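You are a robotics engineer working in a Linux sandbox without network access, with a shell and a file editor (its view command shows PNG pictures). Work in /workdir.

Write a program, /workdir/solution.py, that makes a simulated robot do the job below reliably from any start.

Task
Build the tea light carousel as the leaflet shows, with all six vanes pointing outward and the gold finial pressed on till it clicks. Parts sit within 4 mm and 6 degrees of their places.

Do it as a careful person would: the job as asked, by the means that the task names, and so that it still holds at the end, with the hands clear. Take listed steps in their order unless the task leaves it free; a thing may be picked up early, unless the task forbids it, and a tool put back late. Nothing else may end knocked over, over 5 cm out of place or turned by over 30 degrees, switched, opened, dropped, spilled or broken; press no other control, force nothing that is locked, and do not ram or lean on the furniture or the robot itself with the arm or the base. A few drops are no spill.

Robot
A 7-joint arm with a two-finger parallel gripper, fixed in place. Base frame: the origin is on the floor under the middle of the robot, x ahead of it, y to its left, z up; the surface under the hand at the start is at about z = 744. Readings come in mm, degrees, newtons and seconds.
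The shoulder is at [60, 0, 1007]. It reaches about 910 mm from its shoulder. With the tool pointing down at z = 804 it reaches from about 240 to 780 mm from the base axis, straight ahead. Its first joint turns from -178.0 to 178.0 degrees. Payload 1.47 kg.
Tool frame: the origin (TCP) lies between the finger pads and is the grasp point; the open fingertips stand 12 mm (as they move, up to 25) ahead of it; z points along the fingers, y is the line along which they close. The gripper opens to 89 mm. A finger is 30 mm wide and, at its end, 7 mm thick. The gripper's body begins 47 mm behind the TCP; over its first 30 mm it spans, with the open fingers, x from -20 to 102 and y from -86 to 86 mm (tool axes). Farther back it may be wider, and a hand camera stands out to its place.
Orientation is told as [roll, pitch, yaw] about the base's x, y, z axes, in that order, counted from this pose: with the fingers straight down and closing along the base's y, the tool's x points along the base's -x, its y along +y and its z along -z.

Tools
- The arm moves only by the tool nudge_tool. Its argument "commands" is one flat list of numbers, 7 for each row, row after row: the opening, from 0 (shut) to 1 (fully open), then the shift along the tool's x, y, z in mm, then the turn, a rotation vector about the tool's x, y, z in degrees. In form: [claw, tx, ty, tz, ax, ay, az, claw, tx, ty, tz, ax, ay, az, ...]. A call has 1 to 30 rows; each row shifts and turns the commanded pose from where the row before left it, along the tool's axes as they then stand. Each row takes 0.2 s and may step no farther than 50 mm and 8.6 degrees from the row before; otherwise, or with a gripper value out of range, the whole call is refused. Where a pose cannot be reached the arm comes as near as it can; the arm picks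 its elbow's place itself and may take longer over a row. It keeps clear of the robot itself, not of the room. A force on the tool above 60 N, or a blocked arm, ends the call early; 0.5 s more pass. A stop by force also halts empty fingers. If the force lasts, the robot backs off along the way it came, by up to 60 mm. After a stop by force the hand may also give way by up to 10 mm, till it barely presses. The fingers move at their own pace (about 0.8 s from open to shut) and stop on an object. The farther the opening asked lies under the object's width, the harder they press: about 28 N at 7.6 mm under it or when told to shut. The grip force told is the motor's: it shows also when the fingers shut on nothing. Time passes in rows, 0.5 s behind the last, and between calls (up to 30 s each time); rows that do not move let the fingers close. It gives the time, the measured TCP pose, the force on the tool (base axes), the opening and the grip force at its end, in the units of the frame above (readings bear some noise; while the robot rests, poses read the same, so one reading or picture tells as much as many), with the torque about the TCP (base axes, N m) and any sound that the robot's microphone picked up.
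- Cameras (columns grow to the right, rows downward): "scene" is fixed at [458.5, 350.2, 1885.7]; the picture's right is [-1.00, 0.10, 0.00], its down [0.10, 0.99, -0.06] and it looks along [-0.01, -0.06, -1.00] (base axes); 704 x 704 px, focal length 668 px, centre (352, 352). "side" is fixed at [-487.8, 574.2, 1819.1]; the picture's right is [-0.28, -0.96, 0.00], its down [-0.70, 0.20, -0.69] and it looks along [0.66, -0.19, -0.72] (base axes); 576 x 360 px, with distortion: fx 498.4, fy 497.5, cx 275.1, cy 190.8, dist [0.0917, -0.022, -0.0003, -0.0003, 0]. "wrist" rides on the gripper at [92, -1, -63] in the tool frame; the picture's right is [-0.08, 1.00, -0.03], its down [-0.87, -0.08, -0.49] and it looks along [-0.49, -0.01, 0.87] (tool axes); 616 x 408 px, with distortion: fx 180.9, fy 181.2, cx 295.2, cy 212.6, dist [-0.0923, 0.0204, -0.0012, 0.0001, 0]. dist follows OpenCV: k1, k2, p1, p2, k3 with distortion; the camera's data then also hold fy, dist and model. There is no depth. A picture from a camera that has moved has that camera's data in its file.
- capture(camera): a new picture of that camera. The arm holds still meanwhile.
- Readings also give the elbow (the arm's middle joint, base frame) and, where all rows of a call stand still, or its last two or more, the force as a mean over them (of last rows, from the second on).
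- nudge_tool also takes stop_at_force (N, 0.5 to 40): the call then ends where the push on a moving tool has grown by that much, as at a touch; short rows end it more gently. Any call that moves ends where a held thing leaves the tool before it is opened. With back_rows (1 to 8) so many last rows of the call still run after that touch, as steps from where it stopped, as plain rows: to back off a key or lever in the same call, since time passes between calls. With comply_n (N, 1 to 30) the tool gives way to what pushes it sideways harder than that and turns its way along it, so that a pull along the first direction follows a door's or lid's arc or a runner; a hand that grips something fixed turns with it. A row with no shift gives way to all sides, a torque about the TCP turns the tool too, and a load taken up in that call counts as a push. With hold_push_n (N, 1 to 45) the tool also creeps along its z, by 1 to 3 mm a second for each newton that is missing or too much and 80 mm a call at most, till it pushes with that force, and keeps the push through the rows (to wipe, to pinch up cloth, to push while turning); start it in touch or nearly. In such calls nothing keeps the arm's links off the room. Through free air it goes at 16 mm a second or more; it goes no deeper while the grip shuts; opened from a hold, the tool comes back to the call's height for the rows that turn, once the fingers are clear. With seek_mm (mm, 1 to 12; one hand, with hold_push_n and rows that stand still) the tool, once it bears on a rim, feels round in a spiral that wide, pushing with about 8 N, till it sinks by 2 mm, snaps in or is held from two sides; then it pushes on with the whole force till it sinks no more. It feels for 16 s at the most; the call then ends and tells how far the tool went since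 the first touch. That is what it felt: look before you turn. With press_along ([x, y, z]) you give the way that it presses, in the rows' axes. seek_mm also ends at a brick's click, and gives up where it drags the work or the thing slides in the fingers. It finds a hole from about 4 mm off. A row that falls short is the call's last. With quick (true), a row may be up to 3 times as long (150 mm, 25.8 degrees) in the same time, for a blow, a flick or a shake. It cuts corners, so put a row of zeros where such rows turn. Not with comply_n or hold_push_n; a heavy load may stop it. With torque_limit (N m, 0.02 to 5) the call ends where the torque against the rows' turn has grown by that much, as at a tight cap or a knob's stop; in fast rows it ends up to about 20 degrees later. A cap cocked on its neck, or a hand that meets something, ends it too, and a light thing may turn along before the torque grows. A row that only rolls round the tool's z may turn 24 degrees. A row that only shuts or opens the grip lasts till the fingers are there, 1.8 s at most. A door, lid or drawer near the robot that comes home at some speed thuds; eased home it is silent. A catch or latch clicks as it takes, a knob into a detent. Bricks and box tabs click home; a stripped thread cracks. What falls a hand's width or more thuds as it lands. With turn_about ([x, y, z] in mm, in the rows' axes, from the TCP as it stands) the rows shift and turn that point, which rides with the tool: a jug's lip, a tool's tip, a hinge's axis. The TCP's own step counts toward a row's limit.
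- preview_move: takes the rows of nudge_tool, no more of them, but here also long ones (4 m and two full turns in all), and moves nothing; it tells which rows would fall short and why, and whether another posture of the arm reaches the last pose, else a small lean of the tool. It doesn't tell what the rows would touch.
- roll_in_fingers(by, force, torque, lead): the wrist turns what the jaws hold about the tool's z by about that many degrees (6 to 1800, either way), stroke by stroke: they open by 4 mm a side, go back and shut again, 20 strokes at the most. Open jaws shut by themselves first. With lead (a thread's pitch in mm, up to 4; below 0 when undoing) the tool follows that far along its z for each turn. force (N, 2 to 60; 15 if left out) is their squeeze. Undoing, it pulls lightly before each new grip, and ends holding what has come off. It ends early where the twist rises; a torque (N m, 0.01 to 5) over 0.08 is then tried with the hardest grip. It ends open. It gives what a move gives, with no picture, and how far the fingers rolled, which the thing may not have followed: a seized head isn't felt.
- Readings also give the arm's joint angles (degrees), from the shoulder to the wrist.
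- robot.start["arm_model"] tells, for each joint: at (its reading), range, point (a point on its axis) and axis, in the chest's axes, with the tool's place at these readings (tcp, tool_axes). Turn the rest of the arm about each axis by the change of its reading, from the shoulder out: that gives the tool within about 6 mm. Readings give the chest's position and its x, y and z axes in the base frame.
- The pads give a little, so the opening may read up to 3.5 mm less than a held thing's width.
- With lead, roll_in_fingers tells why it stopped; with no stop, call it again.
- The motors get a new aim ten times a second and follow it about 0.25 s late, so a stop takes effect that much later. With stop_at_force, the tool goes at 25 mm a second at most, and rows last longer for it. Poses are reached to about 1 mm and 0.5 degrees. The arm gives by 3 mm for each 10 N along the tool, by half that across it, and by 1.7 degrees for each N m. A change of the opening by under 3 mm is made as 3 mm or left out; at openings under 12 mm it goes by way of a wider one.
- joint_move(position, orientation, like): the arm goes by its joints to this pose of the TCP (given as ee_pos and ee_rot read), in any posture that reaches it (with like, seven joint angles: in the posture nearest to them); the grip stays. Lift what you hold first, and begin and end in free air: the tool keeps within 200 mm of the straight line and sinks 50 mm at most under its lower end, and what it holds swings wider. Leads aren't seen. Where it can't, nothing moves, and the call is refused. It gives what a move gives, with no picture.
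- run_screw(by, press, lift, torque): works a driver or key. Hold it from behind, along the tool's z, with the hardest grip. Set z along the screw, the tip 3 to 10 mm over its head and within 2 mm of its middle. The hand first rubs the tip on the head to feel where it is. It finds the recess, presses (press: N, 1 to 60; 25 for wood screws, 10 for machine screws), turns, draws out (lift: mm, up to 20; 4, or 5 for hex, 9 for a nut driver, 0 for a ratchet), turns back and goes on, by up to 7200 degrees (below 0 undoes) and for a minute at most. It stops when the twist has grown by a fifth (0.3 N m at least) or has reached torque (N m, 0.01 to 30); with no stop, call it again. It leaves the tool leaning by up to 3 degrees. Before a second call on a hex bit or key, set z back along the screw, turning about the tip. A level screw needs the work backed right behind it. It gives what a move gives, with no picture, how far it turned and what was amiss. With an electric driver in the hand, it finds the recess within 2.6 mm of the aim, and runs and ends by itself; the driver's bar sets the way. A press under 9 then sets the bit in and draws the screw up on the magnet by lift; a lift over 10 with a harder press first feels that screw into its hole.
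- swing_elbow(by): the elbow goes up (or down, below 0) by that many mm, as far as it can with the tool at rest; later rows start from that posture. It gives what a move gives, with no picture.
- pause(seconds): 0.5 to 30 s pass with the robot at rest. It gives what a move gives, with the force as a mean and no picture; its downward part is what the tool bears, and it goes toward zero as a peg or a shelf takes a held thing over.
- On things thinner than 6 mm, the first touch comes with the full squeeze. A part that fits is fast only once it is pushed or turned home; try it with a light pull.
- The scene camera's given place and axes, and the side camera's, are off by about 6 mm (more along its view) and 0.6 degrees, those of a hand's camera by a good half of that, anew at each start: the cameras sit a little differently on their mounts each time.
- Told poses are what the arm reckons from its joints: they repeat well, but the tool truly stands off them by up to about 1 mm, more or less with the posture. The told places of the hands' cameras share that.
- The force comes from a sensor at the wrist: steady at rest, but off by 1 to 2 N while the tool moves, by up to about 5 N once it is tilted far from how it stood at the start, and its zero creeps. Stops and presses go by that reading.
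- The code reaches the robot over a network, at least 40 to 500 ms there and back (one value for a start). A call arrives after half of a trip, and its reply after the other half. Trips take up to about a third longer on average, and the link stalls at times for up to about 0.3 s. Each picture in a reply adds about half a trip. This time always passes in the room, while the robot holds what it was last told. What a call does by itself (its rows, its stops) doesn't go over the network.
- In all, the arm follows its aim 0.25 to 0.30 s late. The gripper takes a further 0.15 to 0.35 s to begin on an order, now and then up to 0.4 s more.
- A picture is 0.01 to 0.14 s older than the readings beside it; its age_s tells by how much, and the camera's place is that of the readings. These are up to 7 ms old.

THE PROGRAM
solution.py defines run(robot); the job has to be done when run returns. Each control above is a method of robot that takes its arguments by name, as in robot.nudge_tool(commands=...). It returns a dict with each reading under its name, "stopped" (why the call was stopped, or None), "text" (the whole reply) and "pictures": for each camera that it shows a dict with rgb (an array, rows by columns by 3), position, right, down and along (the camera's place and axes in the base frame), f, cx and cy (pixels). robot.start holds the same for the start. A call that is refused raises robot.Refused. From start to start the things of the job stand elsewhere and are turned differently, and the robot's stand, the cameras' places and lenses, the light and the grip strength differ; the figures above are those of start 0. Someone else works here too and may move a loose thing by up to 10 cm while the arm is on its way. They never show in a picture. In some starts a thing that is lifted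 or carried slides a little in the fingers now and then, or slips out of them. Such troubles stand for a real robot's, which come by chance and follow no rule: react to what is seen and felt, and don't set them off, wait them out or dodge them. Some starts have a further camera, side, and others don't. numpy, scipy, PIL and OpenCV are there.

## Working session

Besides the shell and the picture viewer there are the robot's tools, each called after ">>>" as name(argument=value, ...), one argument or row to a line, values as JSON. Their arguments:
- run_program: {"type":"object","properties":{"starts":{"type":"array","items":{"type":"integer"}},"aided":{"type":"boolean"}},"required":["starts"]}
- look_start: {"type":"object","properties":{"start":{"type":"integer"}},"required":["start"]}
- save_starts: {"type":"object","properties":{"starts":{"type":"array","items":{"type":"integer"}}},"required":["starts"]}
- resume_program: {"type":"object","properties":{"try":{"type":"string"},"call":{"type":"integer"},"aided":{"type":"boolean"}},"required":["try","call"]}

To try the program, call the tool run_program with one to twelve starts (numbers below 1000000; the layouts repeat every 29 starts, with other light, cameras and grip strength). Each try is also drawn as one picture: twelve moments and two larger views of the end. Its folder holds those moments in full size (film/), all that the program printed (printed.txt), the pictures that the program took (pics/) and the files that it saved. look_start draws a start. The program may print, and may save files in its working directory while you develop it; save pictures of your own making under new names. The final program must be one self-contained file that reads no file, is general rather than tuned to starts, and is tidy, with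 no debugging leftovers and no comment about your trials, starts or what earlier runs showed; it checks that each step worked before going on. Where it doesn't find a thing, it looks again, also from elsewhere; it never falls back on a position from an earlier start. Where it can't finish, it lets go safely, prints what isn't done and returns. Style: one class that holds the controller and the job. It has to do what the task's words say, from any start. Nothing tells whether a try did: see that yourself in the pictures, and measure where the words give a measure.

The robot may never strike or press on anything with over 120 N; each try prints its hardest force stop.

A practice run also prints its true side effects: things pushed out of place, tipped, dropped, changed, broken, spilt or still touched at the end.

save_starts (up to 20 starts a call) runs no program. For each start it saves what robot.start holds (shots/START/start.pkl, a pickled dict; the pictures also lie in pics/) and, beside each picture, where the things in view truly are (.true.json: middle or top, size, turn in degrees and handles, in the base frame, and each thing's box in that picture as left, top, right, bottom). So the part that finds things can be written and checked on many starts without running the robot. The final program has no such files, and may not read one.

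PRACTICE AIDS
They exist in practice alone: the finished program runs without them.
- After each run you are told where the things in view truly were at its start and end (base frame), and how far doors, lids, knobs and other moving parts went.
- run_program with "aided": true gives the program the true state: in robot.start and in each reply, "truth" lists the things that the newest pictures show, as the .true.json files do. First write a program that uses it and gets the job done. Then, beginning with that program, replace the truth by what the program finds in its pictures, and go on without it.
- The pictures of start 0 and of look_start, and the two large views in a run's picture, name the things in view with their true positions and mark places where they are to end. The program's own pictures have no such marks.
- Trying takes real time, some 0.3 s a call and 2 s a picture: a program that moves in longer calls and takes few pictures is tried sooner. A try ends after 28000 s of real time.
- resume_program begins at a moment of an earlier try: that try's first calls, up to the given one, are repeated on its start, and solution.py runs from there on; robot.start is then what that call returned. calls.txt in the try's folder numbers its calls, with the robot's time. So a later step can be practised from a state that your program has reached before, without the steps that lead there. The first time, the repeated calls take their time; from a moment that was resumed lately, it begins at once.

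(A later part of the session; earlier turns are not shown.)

```bash
cd /workdir && wc -l dev/*.py && cat dev/head.py dev/geom.py dev/shapes.py
```

```text
    36 dev/base.py
    32 dev/col.py
    89 dev/dbg.py
    67 dev/dims.py
    14 dev/dims2.py
    17 dev/dims3.py
    21 dev/dims4.py
    11 dev/ed.py
    22 dev/expl.py
    36 dev/fit0.py
   132 dev/geom.py
   116 dev/head.py
   189 dev/job1.py
   249 dev/job2.py
   316 dev/job3.py
    85 dev/kin.py
     6 dev/mk.py
     7 dev/mont.py
   181 dev/shapes.py
    21 dev/t1.py
    20 dev/t2.py
    16 dev/t3.py
     9 dev/t4.py
    66 dev/tl.py
   244 dev/view.py
    38 dev/view0.py
  2040 total
import copy
from collections import Counter, namedtuple
from contextlib import suppress
from functools import cached_property, lru_cache, partial
from itertools import islice, product

import cv2
import numpy as np
from scipy.optimize import least_squares
from scipy.spatial import ConvexHull, cKDTree
from scipy.spatial.transform import Rotation

UP = np.array([0.0, 0.0, 1.0])
FINGERS_DOWN = np.diag([-1.0, 1.0, -1.0])
FULL_OPENING = 88.8

# The kit's measures in mm for a base of 224 mm, each from its part's own origin.
BASE_TOP, RING_TOP, SOCKET_TOP, RING_ORBIT = 19.7, 24.5, 49.5, 85.0
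SPINDLE_FOOT, COLLAR_TOP, SHAFT_TOP, PIN_TOP, BLOCK_TOP = 34.0, 7.0, 141.6, 171.1, 40.0
DISC_TOP, PEG_TOP, PEG_ORBIT = 5.9, 14.6, 35.0
HUB_TOP, HOLE_ORBIT, FINIAL_TOP = 15.8, 20.0, 44.9
STEM_HALF, VANE_PEG = 5.9, 19.4

# Colour classes: mean and spread of log(R/G), log(B/G) and log(G), each taken against the table's.
PAINTS = [
    ("table", (0.00, 0.00, 0.00), (0.06, 0.09, 0.25)),
    ("table", (0.04, -0.03, -0.45), (0.07, 0.11, 0.35)),
    ("green", (-0.47, -0.46, 0.00), (0.17, 0.19, 0.45)),
    ("red", (1.10, 0.18, -0.50), (0.22, 0.16, 0.42)),
    ("red", (0.72, 0.13, 0.05), (0.11, 0.12, 0.24)),
    ("wood", (0.37, -0.09, 0.55), (0.07, 0.10, 0.25)),
    ("wood", (0.43, -0.24, 0.15), (0.07, 0.11, 0.28)),
    ("brown", (0.50, 0.00, -0.45), (0.10, 0.13, 0.36)),
    ("brown", (0.41, 0.07, 0.00), (0.06, 0.08, 0.22)),
    ("gold", (0.45, -0.85, 0.20), (0.12, 0.35, 0.50)),
    ("white", (0.22, 0.15, 0.75), (0.05, 0.08, 0.28)),
    ("grey", (0.18, 0.15, -0.40), (0.07, 0.10, 0.70)),
]

ROUND = ("base", "turntable", "hub", "spindle", "tea light", "tree", "finial")

# How far a thing that slides on the table may stray in x, y, z (mm) and about them (degrees).
SLIDING = (5, 5, 0.05, 0.02, 0.02, 5)

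# By how much the fingers open to let go of a part.
RELEASE = 5.0

# Where a part is offered to its seat, in mm toward the camera and across; a new look precedes each group.
SEARCH = ([(0, 0)], [(0, 0), (1.3, 0), (-1.3, 0)], [(0, 1.3), (0, -1.3), (2.6, 0), (-2.6, 0)])

# How often one step is tried.
TRIES = 7

Fit = namedtuple("Fit", "pose support covariance")

# The tool's pose in the part's frame; short is how far above its seat the part has to be let go.
Grasp = namedtuple("Grasp", "pose width opening short cost firm")

# The leaflet's steps in their order: where each part sits on its bearer, and how deep it goes in.
Seat = namedtuple("Seat", "bearer height orbit depth")
STEPS = {
    "tea light": Seat("base", BASE_TOP, RING_ORBIT, RING_TOP - BASE_TOP),
    "spindle": Seat("base", BASE_TOP + SPINDLE_FOOT, 0, SOCKET_TOP - BASE_TOP),
    "turntable": Seat("spindle", COLLAR_TOP, 0, PIN_TOP - COLLAR_TOP),
    "tree": Seat("turntable", DISC_TOP, PEG_ORBIT, PEG_TOP - DISC_TOP),
    "hub": Seat("spindle", SHAFT_TOP, 0, PIN_TOP - SHAFT_TOP),
    "finial": Seat("hub", HUB_TOP, 0, PIN_TOP - SHAFT_TOP - HUB_TOP),
    "vane": Seat("hub", HUB_TOP + STEM_HALF, HOLE_ORBIT, VANE_PEG - STEM_HALF),
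}


class Trouble(Exception):
    """A step did not go as planned."""


def unit(v):
    return v / np.maximum(np.linalg.norm(v, axis=-1, keepdims=True), 1e-12)


def turn(vector):
    """Rotation matrix of a rotation vector in degrees."""
    return Rotation.from_rotvec(vector, degrees=True).as_matrix()


def turn_of(R):
    return Rotation.from_matrix(R).as_rotvec(degrees=True)


def rx(a):
    return turn([a, 0, 0])


def ry(a):
    return turn([0, a, 0])


def rz(a):
    return turn([0, 0, a])


def toward(azimuth):
    a = np.radians(azimuth)
    return np.stack([np.cos(a), np.sin(a), 0 * a], -1)


def azimuth_of(v):
    return float(np.degrees(np.arctan2(v[1], v[0])))


def wrap(angle, period=360.0):
    return (angle + period / 2) % period - period / 2


def hand(azimuth, lean=0.0):
    """Fingers down with the camera toward the azimuth; a positive lean lowers the camera."""
    return rz(azimuth) @ np.diag([1.0, -1.0, -1.0]) @ ry(-lean)
class Pose:
    """A place and axes; poses chain with @."""

    def __init__(self, p=(0, 0, 0), R=None):
        self.p = np.array(p, float)
        self.R = np.eye(3) if R is None else np.array(R, float)

    def __matmul__(self, other):
        return Pose(self.p + self.R @ other.p, self.R @ other.R)

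    def __call__(self, points):
        return np.asarray(points, float) @ self.R.T + self.p

    def inv(self):
        return Pose(-self.p @ self.R, self.R.T)

    def shifted(self, by):
        return Pose(self.p + by, self.R)

    def raised(self, by):
        return self.shifted(by * UP)

    def twisted(self, twist):
        """Shifted by twist[:3] and turned about its own place by twist[3:], in outer axes."""
        return Pose(self.p + twist[:3], turn(twist[3:]) @ self.R)


class Solid:
    """A convex body lofted through polygons, with points along its edges."""

    def __init__(self, rings, paint, pitch=2.0, mark=False):
        rings = np.array(rings, float)
        self.rings, self.paint, self.pitch, self.mark = rings, paint, pitch, mark
        self.corners = rings.reshape(-1, 3)
        self.middle = middle = self.corners.mean(0)
        self.radius = np.linalg.norm(self.corners - middle, axis=1).max()
        after = np.roll(rings, -1, 1)

        def outward(normals, at):
            return unit(normals) * np.sign(((at - middle) * normals).sum(-1, keepdims=True))

        sides = outward(np.cross(after[1:] - rings[:-1], rings[1:] - after[:-1]), rings[:-1])
        ends = rings[[0, -1]]
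        caps = outward(np.cross(ends, np.roll(ends, -1, 1)).sum(1), ends[:, 0])
        self.normals = np.vstack([sides.reshape(-1, 3), caps])
        self.offsets = (self.normals * np.vstack([rings[:-1].reshape(-1, 3), ends[:, 0]])).sum(1)
        tiers = np.concatenate([np.broadcast_to(caps[0], sides[:1].shape), sides,
                                np.broadcast_to(caps[1], sides[:1].shape)])
        around = np.stack([rings, after, tiers[:-1], tiers[1:]], 2)
        along = np.stack([rings[:-1], rings[1:], sides, np.roll(sides, 1, 1)], 2)
        if mark:
            edges = around[-1][:, [0, 1, 3, 3]]
        else:
            edges = np.vstack([around.reshape(-1, 4, 3), along.reshape(-1, 4, 3)])
        counts = np.maximum(1, (np.linalg.norm(edges[:, 1] - edges[:, 0], axis=1) / pitch + 0.437).astype(int))
        share = np.concatenate([(np.arange(n) + 0.5) / n for n in counts])[:, None]
        a, b, left, right = np.repeat(edges, counts, 0).transpose(1, 0, 2)
        self.edges = np.stack([a + share * (b - a), unit(b - a), left, right], 1)

    def placed(self, pose):
        return Solid(pose(self.rings), self.paint, self.pitch, self.mark)

    def distance(self, points):
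        return (points @ self.normals.T - self.offsets).max(-1)

    def hides(self, points, eye, grow):
        """Which points this body, grown by so much, hides from the eye."""
        start = points @ self.normals.T - self.offsets - grow
        slope = (eye - points) @ self.normals.T
        at = -start / np.where(np.abs(slope) < 1e-9, 1e-9, slope)
        enters = np.where(slope <= -1e-9, at, 0).max(1, initial=0)
        leaves = np.where(slope > -1e-9, at, 1).min(1, initial=1)
        return enters < leaves


def lathe(profile, paint, at=(0, 0), sides=None, **more):
    """A round body from (radius, height) pairs."""
    sides = sides or int(np.clip(10 * np.sqrt(max(r for r, _ in profile)) + 0.37, 16, 96))
    circle = toward(np.arange(sides) * 360 / sides)
    return Solid([r * circle + [at[0], at[1], z] for r, z in profile], paint, **more)


def prism(outline, low, high, paint, **more):
    return Solid([[(x, y, z) for x, y in outline] for z in (low, high)], paint, **more)


def box(xs, ys, zs, paint, **more):
    return prism([(xs[0], ys[0]), (xs[1], ys[0]), (xs[1], ys[1]), (xs[0], ys[1])], *zs, paint, **more)


def round_hole(radius, z, at=(0, 0)):
    return lathe([(radius, z - 0.1), (radius, z)], "hole", at, mark=True)


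def square_hole(x, half, z):
    return box((x - half, x + half), (-half, half), (z - 0.1, z), "hole", mark=True)


class Shape:
    """A union of convex bodies, with the rims of its holes as marks."""

    def __init__(self, parts, scale=1.0, creases=True):
        parts = [Solid(s.rings * scale, s.paint, s.pitch * scale, s.mark) for s in parts]
        self.solids = [s for s in parts if not s.mark]
        self.edges = np.vstack([s.edges for s in parts])
        self.paints = np.concatenate([[s.paint] * len(s.edges) for s in parts])
        fold = (self.edges[:, 2] * self.edges[:, 3]).sum(1)
        self.sharp = creases & (fold < 0.82) | (self.paints == "hole")
        self.corners = np.vstack([s.corners for s in self.solids])
        self.middle = (self.corners.min(0) + self.corners.max(0)) / 2
        self.radius = np.linalg.norm(self.corners - self.middle, axis=1).max()

    def hides(self, points, eye, grow):
        hidden, rays = np.zeros(len(points), bool), unit(points - eye)
        for solid in self.solids:
            to_middle = solid.middle - eye
            ask = ~hidden & (to_middle @ to_middle - (rays @ to_middle) ** 2 < (solid.radius + 2 * abs(grow)) ** 2)
            if ask.any():
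                hidden[ask] = solid.hides(points[ask], eye, grow)
        return hidden

    def seen_edges(self, pose, view, blockers=(), among=True):
        """Indices of the edge points that show as lines in the view."""
        eye = pose.inv()(view.at)
        facing = ((eye - self.edges[:, :1]) * self.edges[:, 2:]).sum(2) > 0
        index = np.flatnonzero(among & np.where(self.sharp, facing.any(1), facing[:, 0] != facing[:, 1]))
        index = index[view.shows(pose(self.edges[index, 0]))]
        index = index[~self.hides(self.edges[index, 0], eye, -0.12)]
        for shape, place in blockers:
            local = place.inv()
            index = index[~shape.hides((local @ pose)(self.edges[index, 0]), local(view.at), 1.2)]
        return index
def ball(radius, z):
    return [(max(radius * np.cos(a), 0.05), z + radius * np.sin(a)) for a in np.radians(np.arange(-90, 91, 15))]


def resting(z=0.0, pitch=0.0, roll=0.0):
    return Pose([0, 0, z], ry(pitch) @ rx(roll))


class Kind:
    """One sort of thing: its shape, its main colour and the ways in which it can lie.

    period is the turn about its own z that leaves it unchanged, 0 for any turn."""

    def __init__(self, name, scale, parts, paint, count=1, period=0, rests=(resting(),), face=None):
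        self.name, self.paint, self.count, self.period = name, paint, count, period
        self.shape = Shape(parts, scale)
        self.rests = [Pose(rest.p * scale, rest.R) for rest in rests]
        painted = Shape(face, scale).solids if face else [s for s in self.shape.solids if s.paint == paint]
        self.face = [np.vstack([s.corners, s.edges[::7, 0]]) for s in painted]

    def yaws(self, rest, spot):
        """The turns that are worth trying for one that lies at a spot."""
        if self.name == "leaflet":
            return azimuth_of(spot) + np.arange(-70, 71, 10)
        if rest.R[2, 2] < 0.9999:
            return np.arange(0, 360, 10)
        return [0] if self.name in ROUND else np.arange(0, self.period, 10)


def make_kinds(scale):
    """The kit and the things around it, in mm for a base of 224 mm."""
    quarters = toward(np.arange(0, 360, 90))
    base = [lathe([(112, 0), (112, 16.5), (109.3, 19.7)], "red"),
            lathe([(9, 19.7), (9, SOCKET_TOP)], "gold"), round_hole(5.95, SOCKET_TOP)]
    for at in RING_ORBIT * quarters:
        base += [lathe([(23.05, 19.7), (23.05, 24.5)], "gold", at), round_hole(20.6, 24.5, at)]
    spindle = [lathe([(3, -SPINDLE_FOOT), (4, 2 - SPINDLE_FOOT), (4, 0)], "gold"), lathe([(12, 0), (12, COLLAR_TOP)], "wood"),
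               lathe([(7, COLLAR_TOP), (7, SHAFT_TOP - 2), (6, SHAFT_TOP)], "wood", pitch=3),
               lathe([(3.9, SHAFT_TOP), (3.9, PIN_TOP - 2), (2.9, PIN_TOP)], "gold")]
    turntable = [lathe([(48.9, 0), (48.9, DISC_TOP)], "white"), lathe([(13, DISC_TOP), (13, 27.7)], "white"),
                 round_hole(7.5, 27.7)]
    turntable += [lathe([(2.9, DISC_TOP), (2.9, PEG_TOP - 1), (2.3, PEG_TOP)], "wood", at)
                  for at in PEG_ORBIT * quarters]
    tree = [lathe([(10.95, 0), (10.95, 16)], "wood"), lathe([(10.65, 16), (6, 29.7)], "green"),
            lathe([(8.9, 29.7), (3.95, 43.7)], "green"), lathe([(6.8, 43.7), (0.6, 58)], "green")]
    hub = [lathe([(28.5, 0), (28.5, HUB_TOP)], "red")]
    hub += [square_hole(HOLE_ORBIT, half, z).placed(Pose(R=rz(a)))
            for a in range(0, 360, 60) for half, z in ((4.65, HUB_TOP), (3.5, HUB_TOP - 1.3))]
    finial = [lathe([(9.95, 0), (9.95, 24), (5.4, 26.8)], "gold"), lathe(ball(9.65, FINIAL_TOP - 9.65), "gold")]
    square = np.array([(-1, -1, 0), (1, -1, 0), (1, 1, 0), (-1, 1, 0)])
    blade = [(31.4, -9), (88.1, -22.8), (100, -14.9), (100, 14.9), (88.1, 22.8), (31.4, 9)]
    vane = [box((-4.9, 37.1), (-5, 5), (-STEM_HALF, STEM_HALF), "wood"),
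            Solid([half * square - z * UP for half, z in ((2.3, VANE_PEG), (3, VANE_PEG - 1), (3, STEM_HALF))], "wood"),
            prism(blade, -1, 1, "wood").placed(Pose(R=rx(30)))]
    leaflet, sheet = ([Solid([[(0, y, 0), (156, y, 257), (x, y, z)] for y in (-212, 212)], "white", pitch=10)]
                      for x, z in ((290, 0), (157, 256)))
    kinds = [
        Kind("leaflet", 1.0, leaflet, "white", period=360, face=sheet),
        Kind("base", scale, base, "red", period=90),
        Kind("rack", scale, [box((-150, 150), (-22, 22), (-13, 13), "brown", pitch=4)], "brown", period=180,
             rests=(resting(13), resting(22, roll=90))),
        Kind("block", scale, [box((-35.5, 35.5), (-35.5, 35.5), (0, BLOCK_TOP), "brown")], "brown", period=90),
        Kind("turntable", scale, turntable, "white", period=90),
        Kind("hub", scale, hub, "red", period=60),
        Kind("spindle", scale, spindle, "wood", rests=(resting(BLOCK_TOP), resting(12.2, 92.1))),
        Kind("vane", scale, vane, "wood", 6, 360,
             (resting(18.6, 10, -29), resting(16.6, 7.4, -41), resting(32, 2), resting(7.8, 4, 150))),
        Kind("tea light", scale, [lathe([(18.95, 0), (18.95, 15.4)], "white")], "white", 4,
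             face=[lathe([(18.95, 14), (18.95, 15.4)], "white")]),
        Kind("tree", scale, tree, "green", 4, rests=(resting(), resting(12, 95))),
        Kind("finial", scale, finial, "gold", rests=(resting(9.95, 90), resting())),
    ]
    return {kind.name: kind for kind in kinds}


def tip_ahead(opening):
    """How far the fingertips stand ahead of the TCP; they swing on 55 mm links."""
    return np.sqrt(55**2 - (opening / 2 - 9) ** 2) - 29.9


@lru_cache(maxsize=None)
def gripper_shape(opening):
    """Fingers, links and body in the tool frame."""
    half, tip = opening / 2, tip_ahead(opening)
    swing = np.arcsin((half - 9) / 55) + np.radians(26.5)
    inner = [(half + 1, tip - 41), (half + 15, tip - 41), (half + 16, tip - 50), (27, -77), (13, -77)]
    outer = [(half + 15, tip - 42), (half + 31, tip - 56), (35 + 58 * np.sin(swing), 58 * np.cos(swing) - 91), (38, -96)]
    parts = []
    for side in (1, -1):
        parts += [box((-15, 15), (side * half, side * (half + 6.5)), (tip - 41, tip), "pad"),
                  box((-8, 8), (side * (half + 6), side * (half + 13)), (tip - 44, tip - 12), "grey")]
        parts += [Solid([[(x, side * y, z) for y, z in outline] for x in (-width, width)], "grey")
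                  for outline, width in ((inner, 15), (outer, 7))]
    parts.append(Solid([[(-x, -52, z), (x, -52, z), (x, 52, z), (-x, 52, z)] for x, z in ((21, -45), (38, -150))], "white"))
    parts.append(box((-56, -28), (-27, 27), (-122, -80), "grey"))
    return Shape(parts)


def skin(solids, pitch=7.0):
    """Points all over the surfaces of convex bodies."""
    points = []
    for solid in solids:
        spans = [np.arange(lo + 0.5, hi, pitch) for lo, hi in zip(solid.corners.min(0), solid.corners.max(0))]
        grid = np.stack(np.meshgrid(*spans), -1).reshape(-1, 3)
        depth = grid @ solid.normals.T - solid.offsets
        nearest, depth = depth.argmax(1), depth.max(1)
        shell = (depth < 0) & (depth > -pitch)
        creases = solid.edges[(solid.edges[:, 2] * solid.edges[:, 3]).sum(1) < 0.82, 0]
        points += [(grid - depth[:, None] * solid.normals[nearest])[shell], solid.corners, creases[::3]]
    return np.vstack(points)


def round_grasps(name, scale, lying):
    """Grasps across a round part, with the tool leaning in the part's x-z plane."""
    radius, low, along, play = {"tea light": (18.95, 5.6, 8, 12), "spindle": (7, 114, 100, 14),
                                "turntable": (13, 7.6, 16, 12), "tree": (10.95, 2.8, 7, 10),
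                                "hub": (28.5, 3.5, 8, 10), "finial": (9.95, 6, 10, 10)}[name]
    width, grasps = 2 * radius * scale, []
    leans = (45, 53, 61, 75, 90, 105, 120) if lying else (34, 40) if name == "turntable" else (0, 10, 18, 26, 34)
    for lean in sorted({side * lean for lean in leans for side in (1, -1)}):
        R = hand(0, lean)
        reach, sink = 15 * np.abs(R[[0, 2], 0])
        if lying:
            tip = [np.sign(lean) * (reach + 2.2 - width / 2), 0, along * scale]
        else:
            tip = [np.sign(lean) * (-1 if name == "turntable" else -5), 0, low * scale + sink]
        grasps.append(Grasp(Pose(tip - tip_ahead(width) * R[:, 2], R), width, width + play,
                            max(0, 1.8 + sink - tip[2]), (lean / 45) ** 2 + 0.2 * (lean < 0), abs(lean) < 65))
    return grasps


def vane_grasps(shape):
    """Grasps on a vane's stem that miss its peg and its blade; the firm ones lie on the stem's flats."""
    stem, rest, grasps = skin(shape.solids[:1], 1.0), skin(shape.solids[1:], 2.0), []
    for side, roll, lean, depth in product((0, 180), (0, 6, 12, 30, 45, 60), range(-40, 41, 10), (-1, 0.5, 2, 3.5)):
        R = rx(roll) @ hand(side, lean)
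        width = np.ptp(stem @ R[:, 1])
        tip = Pose(rx(roll) @ [shape.solids[2].corners[:, 0].min() - 17.5, 0, -depth], R)
        held, others = tip.inv()(stem), tip.inv()(rest)
        held = held[(np.abs(held[:, 0]) < 15) & (held[:, 2] < 0), 1]
        area = min((held > width / 2 - 1.5).sum(), (held < 1.5 - width / 2).sum())
        in_the_way = (np.abs(others[:, 0]) < 16.5) & (others[:, 2] < 0.5) & (np.abs(others[:, 1]) > width / 2)
        if area > 45 and not in_the_way.any():
            cost = 300 / area + 0.06 * roll + (lean / 35) ** 2 + side / 600
            grasps.append(Grasp(tip @ Pose(-tip_ahead(width) * UP), width, width + 7, 0, cost, roll < 15 and area > 90))
    return grasps


class Thing:
    """A thing on the table. Once built in, it has a bearer and a slot on it."""

    def __init__(self, kind, pose):
        self.kind, self.name = kind, kind.name
        self.seen_close = False
        self.bearer = self.slot = None
        self.riders = []
        self.pose = pose
        self.move_to(pose)

    def move_to(self, pose):
        """Takes the riders along, and notes the room that the thing and all that is under it take up."""
        for rider in self.riders:
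            rider.move_to(pose @ self.pose.inv() @ rider.pose)
        self.pose, self.middle, self.columns = pose, pose(self.kind.shape.middle), []
        for solid in self.kind.shape.solids:
            corners = pose(solid.corners)
            corners = np.vstack([corners, corners - 400 * UP])
            faces = np.unique(ConvexHull(corners).equations.round(5), axis=0)
            self.columns.append((corners.min(0), corners.max(0), faces))

    def distance(self, points, margins, far):
        """The least distance of points, each less its margin, as long as it is under far."""
        near = np.hypot(*(points - self.middle)[:, :2].T) < self.kind.shape.radius + margins + far
        points, margins, least = points[near], margins[near], far
        for low, high, faces in self.columns if near.any() else ():
            outside = np.maximum(low - points, points - high).max(1)
            near = outside < margins + least
            if near.any():
                gaps = np.maximum((points[near] @ faces[:, :3].T + faces[:, 3]).max(1), outside[near])
                least = min(least, (gaps - margins[near]).min())
        return least
```

```bash
cd /workdir && cat dev/kin.py dev/view.py
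```

```text
class Arm:
    """Kinematics of the arm, batched over postures."""

    def __init__(self, start):
        model = start["arm_model"]
        points = np.array(model["point"] + [model["tcp"]], float)
        axes = unit(np.array(model["axis"], float))
        tool = np.array(model["tool_axes"], float).T
        for j, angle in enumerate(model["at"]):
            back = turn(-angle * axes[j])
            points[j + 1:] = (points[j + 1:] - points[j]) @ back.T + points[j]
            axes[j + 1:] = axes[j + 1:] @ back.T
            tool = back @ tool
        self.shoulder = points[0] + np.array(start["chest position"], float)
        self.links = np.diff(points, axis=0)
        self.axes = axes
        self.cross = np.array([np.cross(np.eye(3), a) for a in axes])
        self.tool = Rotation.from_matrix(tool).as_matrix()
        self.low, self.high = np.array(model["range"], float).T

    def forward(self, q):
        """Joint points (the TCP last), joint axes and tool axes for postures q."""
        a = np.radians(np.atleast_2d(q))
        R = np.broadcast_to(np.eye(3), (len(a), 3, 3))
        points, axes = [np.broadcast_to(self.shoulder, (len(a), 3))], []
        for j, K in enumerate(self.cross):
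            axes.append(R @ self.axes[j])
            s, c = np.sin(a[:, j, None, None]), np.cos(a[:, j, None, None])
            R = R @ (np.eye(3) + s * K + (1 - c) * (K @ K))
            points.append(points[-1] + R @ self.links[j])
        return np.stack(points, 1), np.stack(axes, 1), R @ self.tool

    def balls(self, q):
        """Centres and radii of balls that cover the arm from the shoulder to the flange."""
        points, axes, R = (each[0] for each in self.forward(q))
        elbow, wrist = points[3], points[5]
        forearm = wrist + axes[4] * ((elbow - wrist) @ axes[4])
        stretches = [(self.shoulder, elbow, 5, 90), (forearm, wrist, 8, 68), (wrist, wrist, 1, 78),
                     (points[7] - 175 * R[:, 2], points[7] - 265 * R[:, 2], 4, 52)]
        return (np.vstack([np.linspace(a, b, n) for a, b, n, _ in stretches]),
                np.concatenate([np.full(n, radius) for _, _, n, radius in stretches]))

    def seed(self, p, R):
        """An elbow-up posture near each pose."""
        wrist = p - 247 * R[:, :, 2] - self.shoulder
        heading = np.arctan2(wrist[:, 1], wrist[:, 0])
        ahead = np.stack([np.cos(heading), np.sin(heading), 0 * heading], 1)
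        pitch = np.arctan2((R[:, :, 2] * ahead).sum(1), -R[:, 2, 2])
        r = np.hypot(wrist[:, 0], wrist[:, 1]) - 76 * np.cos(pitch)
        h = wrist[:, 2] - 76 * np.sin(pitch)
        d = np.clip(np.hypot(r, h), 120, 640)
        upper, fore = 297.7, 351.2
        q = np.zeros((len(p), 7))
        q[:, 0] = np.degrees(heading)
        q[:, 1] = np.degrees(np.arctan2(r, h) - np.arccos((upper**2 + d**2 - fore**2) / (2 * upper * d))) - 10.2
        q[:, 3] = 202.9 - np.degrees(np.arccos((upper**2 + fore**2 - d**2) / (2 * upper * fore)))
        q[:, 5] = 180 - np.degrees(pitch) - q[:, 1] - q[:, 3]
        rest = self.forward(q)[2].transpose(0, 2, 1) @ R
        q[:, 6] = np.degrees(np.arctan2(rest[:, 1, 0] - rest[:, 0, 1], rest[:, 0, 0] + rest[:, 1, 1]))
        return q

    def solve(self, p, R, q=None):
        """Postures for the poses, and how awkward each is (inf where out of reach)."""
        p, R = np.reshape(p, (-1, 3)).astype(float), np.reshape(R, (-1, 3, 3))
        q = self.seed(p, R) if q is None else np.array(np.broadcast_to(q, (len(p), 7)), float)
        low, high = self.low + 10, self.high - 10
        low[[3, 5]] = 36, 5
        ease = np.tile([1, 1, 0.35, 1, 1, 1, 1.0], (len(q), 1))
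        for _ in range(22):
            q = np.clip(q, low, high)
            points, axes, now = self.forward(q)
            J = np.concatenate([np.cross(axes, points[:, -1:] - points[:, :-1]) / 300, axes], 2).transpose(0, 2, 1)
            miss = np.concatenate([(p - points[:, -1]) / 300,
                                   Rotation.from_matrix(R @ now.transpose(0, 2, 1)).as_rotvec()], 1)
            free = ease
            for _ in range(2):
                W = J * free[:, None]
                step = np.linalg.solve(W @ J.transpose(0, 2, 1) + 1e-3 * np.eye(6), miss[..., None])
                step = (W.transpose(0, 2, 1) @ step)[..., 0]
                free = ease * ~((q <= low) & (step < 0) | (q >= high) & (step > 0))
            q = q + np.degrees(step) / np.maximum(1, np.abs(step).max(1, keepdims=True) / 0.3)
        q = np.clip(q, low, high)
        nimble = np.linalg.svd(J, compute_uv=False)[:, -1]
        awkward = (0.1 / nimble) ** 2 + (q[:, 2] / 50) ** 2 + (q[:, 4] / 100) ** 2 + (q[:, 6] / 160) ** 6
        return q, np.where((np.abs(miss).max(1) < 2e-3) & (awkward < 4), awkward, np.inf)
def sample(image, pixels):
    """Bilinear values of an image at pixels of any array shape."""
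    flat = np.asarray(pixels, np.float32).reshape(-1, 2)
    padded = np.zeros((-(-max(len(flat), 1) // 1024) * 1024, 2), np.float32)
    padded[:len(flat)] = flat
    values = cv2.remap(image, padded.reshape(-1, 1024, 2), None, cv2.INTER_LINEAR, borderMode=cv2.BORDER_REPLICATE)
    return values.reshape(len(padded), -1)[:len(flat)].reshape(np.shape(pixels)[:-1] + image.shape[2:])


def crop(image, corner, size):
    """A window of an image, with zeros beyond its border."""
    shift = np.array([[1, 0, -corner[0]], [0, 1, -corner[1]]], float)
    return cv2.warpAffine(image, shift, (int(size[0]), int(size[1])), flags=cv2.INTER_NEAREST)


def grown(mask, by):
    return cv2.dilate(mask.astype(np.uint8), cv2.getStructuringElement(cv2.MORPH_ELLIPSE, (2 * by + 1,) * 2)) > 0


class View:
    """One picture with its camera; the columns of R are right, down and along."""

    def __init__(self, picture):
        self.rgb = np.asarray(picture["rgb"], np.float32)
        self.size = np.array(self.rgb.shape[1::-1])
        self.at = np.array(picture["position"], float)
        self.R = Rotation.from_matrix(np.stack([picture[k] for k in ("right", "down", "along")], 1)).as_matrix()
        self.f = np.array([picture["f"], picture.get("fy", picture["f"])], float)
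        self.centre = np.array([picture["cx"], picture["cy"]], float) - 0.5
        self.dist = np.array(picture.get("dist", np.zeros(5)), float)
        radii = np.linspace(0, 3, 301)
        bent = radii * (1 + radii**2 * (self.dist[0] + radii**2 * (self.dist[1] + radii**2 * self.dist[4])))
        sound = np.cumprod((np.gradient(bent, radii) > 0.3) & (bent < 0.9 * self.size.max() / self.f[0])) > 0
        self.widest = radii[sound][-1]
        self.robot = []

    def moved(self, pose):
        other = copy.copy(self)
        other.at, other.R = pose.p, pose.R
        return other

    @property
    def pose(self):
        return Pose(self.at, self.R)

    def within(self, frame):
        """The same picture with everything told in another frame."""
        other = self.moved(frame.inv() @ self.pose)
        other.robot = [(shape, frame.inv() @ pose) for shape, pose in self.robot]
        return other

    def project(self, points):
        c = (points - self.at) @ self.R
        depth = np.maximum(c[..., 2], np.hypot(c[..., 0], c[..., 1]) / 6 + 1e-6)
        x, y = c[..., 0] / depth, c[..., 1] / depth
        k1, k2, p1, p2, k3 = self.dist
        r2 = np.minimum(x * x + y * y, self.widest**2)
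        k = 1 + r2 * (k1 + r2 * (k2 + r2 * k3))
        bent = np.stack([x * k + 2 * p1 * x * y + p2 * (r2 + 2 * x * x),
                         y * k + p1 * (r2 + 2 * y * y) + 2 * p2 * x * y], -1)
        return bent * self.f + self.centre

    def rays(self, pixels):
        bent = ((np.asarray(pixels, float) - self.centre) / self.f).reshape(-1, 1, 2)
        xy = cv2.undistortPointsIter(bent, np.eye(3), self.dist, None, None, (cv2.TERM_CRITERIA_COUNT, 20, 0))[:, 0]
        return unit(np.c_[xy, np.ones(len(xy))] @ self.R.T)

    def on_level(self, pixels, z):
        """Where the pixels' rays come down to a height; far away for those that do not."""
        rays = self.rays(pixels)
        return self.at + rays * (abs(self.at[2] - z) / np.maximum(-rays[:, 2:], 1e-3))

    def shows(self, points, border=4):
        pixels = self.project(points)
        ahead = (points - self.at) @ self.R[:, 2] > 8
        return ahead & ((pixels >= border) & (pixels < self.size - 1 - border)).all(-1)

    def pixels_per_mm(self, point):
        return self.f[0] / max((point - self.at) @ self.R[:, 2], 40)

    @cached_property
    def paints(self):
        """For each colour class, how likely each pixel is of it."""
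        logs = np.log(cv2.GaussianBlur(self.rgb, (0, 0), 0.7) + 4)
        tones = np.dstack([logs[..., 0] - logs[..., 1], logs[..., 2] - logs[..., 1], logs[..., 1]])
        some = tones[::3, ::3].reshape(-1, 3)
        green = some[(some[:, 0] + 0.35 * some[:, 1] < -0.11) & (some[:, 1] > -0.55) & (some[:, 2] > 3.4)]
        tones -= np.median(green, 0) if len(green) > 200 else np.array([-0.18, -0.25, 4.45], np.float32)
        odds = {}
        for name, mean, spread in PAINTS:
            away = (((tones - np.float32(mean)) / np.float32(spread)) ** 2).sum(2)
            odds[name] = odds.get(name, 0) + (1 + away / 12) ** -7.5 / np.float32(np.prod(spread))
        odds["white"] += 1e3 * (self.rgb.min(2) > 232)
        total = sum(odds.values()) + 1e-12
        paints = {name: odd / total for name, odd in odds.items()}
        near_gold = np.minimum(1, 4 * cv2.GaussianBlur(paints["gold"], (0, 0), 2.5))
        paints["gold"], paints["wood"] = paints["gold"] + paints["wood"] * near_gold, paints["wood"] + 0.7 * paints["gold"]
        return paints

    def painted(self, paint):
        """The picture with nothing in it but one colour's patches."""
        other = copy.copy(self)
        other.rgb = np.dstack([200 * (self.paints[paint] > 0.3)] * 3).astype(np.float32)
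        other.rgb = cv2.GaussianBlur(cv2.morphologyEx(other.rgb, cv2.MORPH_CLOSE, np.ones((9, 9))), (0, 0), 1)
        return other

    def table_mask(self):
        felt = cv2.morphologyEx((self.paints["table"] > 0.5).astype(np.uint8), cv2.MORPH_OPEN, np.ones((9, 9)))
        _, labels, stats, _ = cv2.connectedComponentsWithStats(felt)
        areas, mask = stats[1:, cv2.CC_STAT_AREA], np.zeros_like(felt)
        if len(areas):
            large = np.isin(labels, 1 + np.flatnonzero(areas > 0.1 * areas.max()))
            cv2.fillConvexPoly(mask, cv2.convexHull(cv2.findNonZero(large.astype(np.uint8))), 1)
        return mask > 0

    def balls_mask(self, centres, radii):
        mask = np.zeros(self.size[::-1], np.uint8)
        for centre, radius in zip(centres, radii):
            cv2.circle(mask, self.project(centre).astype(int).tolist(), int(radius * self.pixels_per_mm(centre)), 1, -1)
        return mask > 0

    def outline(self, bodies, pose, pad=0):
        """The mask of convex bodies, given by their points, and the pixel of its corner."""
        hulls = [np.clip(self.project(pose(points)), -200, self.size + 200) for points in bodies]
        corner = np.floor(np.vstack(hulls).min(0)).astype(int) - pad
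        size = np.ceil(np.vstack(hulls).max(0)).astype(int) + pad + 1 - corner
        fine = np.zeros(3 * size[::-1], np.uint8)
        for hull in hulls:
            cv2.fillConvexPoly(fine, cv2.convexHull(np.round(3 * (hull - corner) + 1).astype(np.int32)), 1)
        return fine[1::3, 1::3] > 0, corner

    def covered_by(self, shape, pose, grow):
        mask, corner = self.outline([np.vstack([s.corners, s.edges[::5, 0]]) for s in shape.solids], pose, grow)
        return crop(grown(mask, grow).astype(np.uint8), -corner, self.size) > 0

    def slide(self, kind, pose, likeness, reach):
        """Slides a thing on its level to where its colour fills its outline best; gives the score too."""
        middle = pose(np.vstack(kind.face).mean(0))
        zoom = self.pixels_per_mm(middle)
        rim, reach = int(np.clip(4 * zoom, 2, 6)), int(np.ceil(reach * zoom))
        mask, corner = self.outline(kind.face, pose, rim)
        ring = grown(mask, rim) & ~mask
        kernel = (mask / max(mask.sum(), 1) - 0.7 * ring / max(ring.sum(), 1)).astype(np.float32)
        window = crop(likeness, corner - reach, np.array(mask.shape[::-1]) + 2 * reach)
        _, score, _, best = cv2.minMaxLoc(cv2.matchTemplate(window, kernel, cv2.TM_CCORR))
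        pixel = self.project(middle)
        before, after = self.on_level([pixel, pixel + best - reach], middle[2])
        return score, pose.shifted((after - before) * [1, 1, 0])

    def match_edges(self, points, tangents, reach):
        """For model edge points: the picture's nearest edge as an offset along a normal, a weight, a polarity."""
        pixels = self.project(points)
        along = unit(self.project(points + 0.2 * tangents) - pixels)
        across = along[:, ::-1] * [1, -1]
        span = np.ceil(2 * reach + 1.5)
        steps = np.arange(-span, span + 0.1, 0.5)
        grid = (pixels[:, None, None] + steps[:, None, None] * across[:, None, None]
                + np.array([-1.0, 0, 1])[:, None] * along[:, None, None])
        colours = sample(self.rgb, grid).mean(2)
        change = colours[:, 2:] - colours[:, :-2]
        grey = change.mean(2)
        slope = np.sqrt(grey**2 + 2 * ((change - grey[..., None]) ** 2).sum(2))
        steps, before, here, after = steps[2:-2], slope[:, :-2], slope[:, 1:-1], slope[:, 2:]
        merit = np.where((here >= before) & (here > after), here / (here + 15), 0) * np.exp(-0.5 * (steps / reach) ** 2)
        peak = np.arange(len(points)), merit.argmax(1)
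        a, b, c = before[peak], here[peak], after[peak]
        offset = steps[peak[1]] + 0.25 * np.clip((c - a) / np.maximum(2 * b - a - c, 1e-6), -1, 1)
        weight = np.clip((b - 3) / 9, 0, 1) * (merit[peak] > 0)
        pairs = cKDTree(pixels).query_pairs(4.0, output_type="ndarray")
        i, j = pairs.T
        apart = np.abs(((pixels[i] - pixels[j]) * across[i]).sum(1))
        alone = np.ones(len(points))
        alone[pairs[(np.abs((along[i] * along[j]).sum(1)) > 0.9) & (apart > 0.8) & (apart < 2.8)]] = 0.3
        return offset, across, weight, alone, grey[:, 1:-1][peak] / np.maximum(b, 1e-6)

    def edge_motion(self, points, across, pivot):
        """Pixels that edge points move along their normals for a twist of their body."""
        pixels = self.project(points)
        pull = np.stack([((self.project(points + 0.01 * e) - pixels) * across).sum(1) / 0.01 for e in np.eye(3)], 1)
        return np.hstack([pull, np.radians(np.cross(points - pivot, pull))])

    def best_turn(self, kind, pose, blockers):
        """The turn of a round thing about its axis at which its holes, pegs or rings show."""
        shape, scores = kind.shape, []
        poses = [pose @ Pose(R=rz(a)) for a in np.arange(-kind.period / 2, kind.period / 2, 2.5)]
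        for turned in poses:
            index = shape.seen_edges(turned, self, [*self.robot, *blockers], shape.paints != kind.paint)
            if len(index) < 12:
                scores.append(0)
                continue
            offset, _, weight, _, _ = self.match_edges(turned(shape.edges[index, 0]), shape.edges[index, 1] @ turned.R.T, 1.5)
            scores.append((weight * np.exp(-((offset / 1.5) ** 2))).sum() / (len(index) + 10))
        return poses[int(np.argmax(scores))]

    def search(self, kind, likeness, level, near=None, reach=np.inf):
        """Scored poses for a kind of thing at the patches of its colour, the best for each patch and way of lying."""
        count, labels, stats, middles = cv2.connectedComponentsWithStats((likeness > 0.5).astype(np.uint8))
        found = []
        for stat, middle in zip(stats[1:], middles[1:]):
            for rest in kind.rests if stat[cv2.CC_STAT_AREA] >= 12 else ():
                centre = rest(max(kind.face, key=lambda points: np.ptp(points, axis=0).sum()).mean(0))
                spot = self.on_level([middle], level + centre[2])[0]
                if np.linalg.norm(spot - self.at) > 2500 or near is not None and np.linalg.norm((spot - near)[:2]) > reach:
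                    continue

                def lying(yaw):
                    return Pose(spot, rz(yaw)) @ rest.shifted(-centre)

                if not 0.3 < stat[cv2.CC_STAT_AREA] / max(self.outline(kind.face, lying(0))[0].sum(), 1) < 5:
                    continue
                yaws = kind.yaws(rest, spot)
                tries = [self.slide(kind, lying(yaw), likeness, 4 + 0.4 * kind.shape.radius) for yaw in yaws]
                pose = max(tries, key=lambda scored: scored[0])[1]
                pivot = pose(kind.shape.middle)
                turns = [Pose(pivot, rz(a)) @ pose.shifted(-pivot) for a in ([0] if len(yaws) == 1 else range(-6, 7, 2))]
                found.append(max((self.slide(kind, p, likeness, 8) for p in turns), key=lambda scored: scored[0]))
        return sorted(found, key=lambda scored: -scored[0])


def fit(views, shape, pose, spread, blockers=(), prior=None, reaches=(3, 2, 1.5, 1, 1)):
    """Lays a shape's edges on those in the pictures; spread is how far each twist may stray from the prior.

    The support is the share of its edges that the last picture bears out."""
    prior = prior or pose
    stiffness = np.diag(1 / np.append(spread, 0.2) ** 2)
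    for step, reach in enumerate(reaches):
        if step % 2 == 0:
            seen = [shape.seen_edges(pose, view, [*view.robot, *blockers]) for view in views]
        information = stiffness.copy()
        pull = -stiffness @ np.r_[pose.p - prior.p, turn_of(pose.R @ prior.R.T), 0]
        for view, index in zip(views, seen):
            support = 0.0
            if len(index) < 12:
                continue
            points = pose(shape.edges[index, 0])
            offset, across, weight, alone, polarity = view.match_edges(points, shape.edges[index, 1] @ pose.R.T, reach)
            support = float((alone * weight * np.exp(-((offset / 0.8) ** 2))).sum() / (alone.sum() + 5))
            weight = alone * weight / (1 + (offset / (0.6 * reach)) ** 2) ** 2
            weight *= 4 * min(1, 80 / max(weight.sum(), 1))
            J = np.c_[view.edge_motion(points, across, pose.p), polarity]
            information += J.T @ (J * weight[:, None])
            pull += J.T @ (weight * offset)
        pose = pose.twisted(np.linalg.solve(information, pull)[:6])
    return Fit(pose, support, np.linalg.inv(information)[:6, :6])
```

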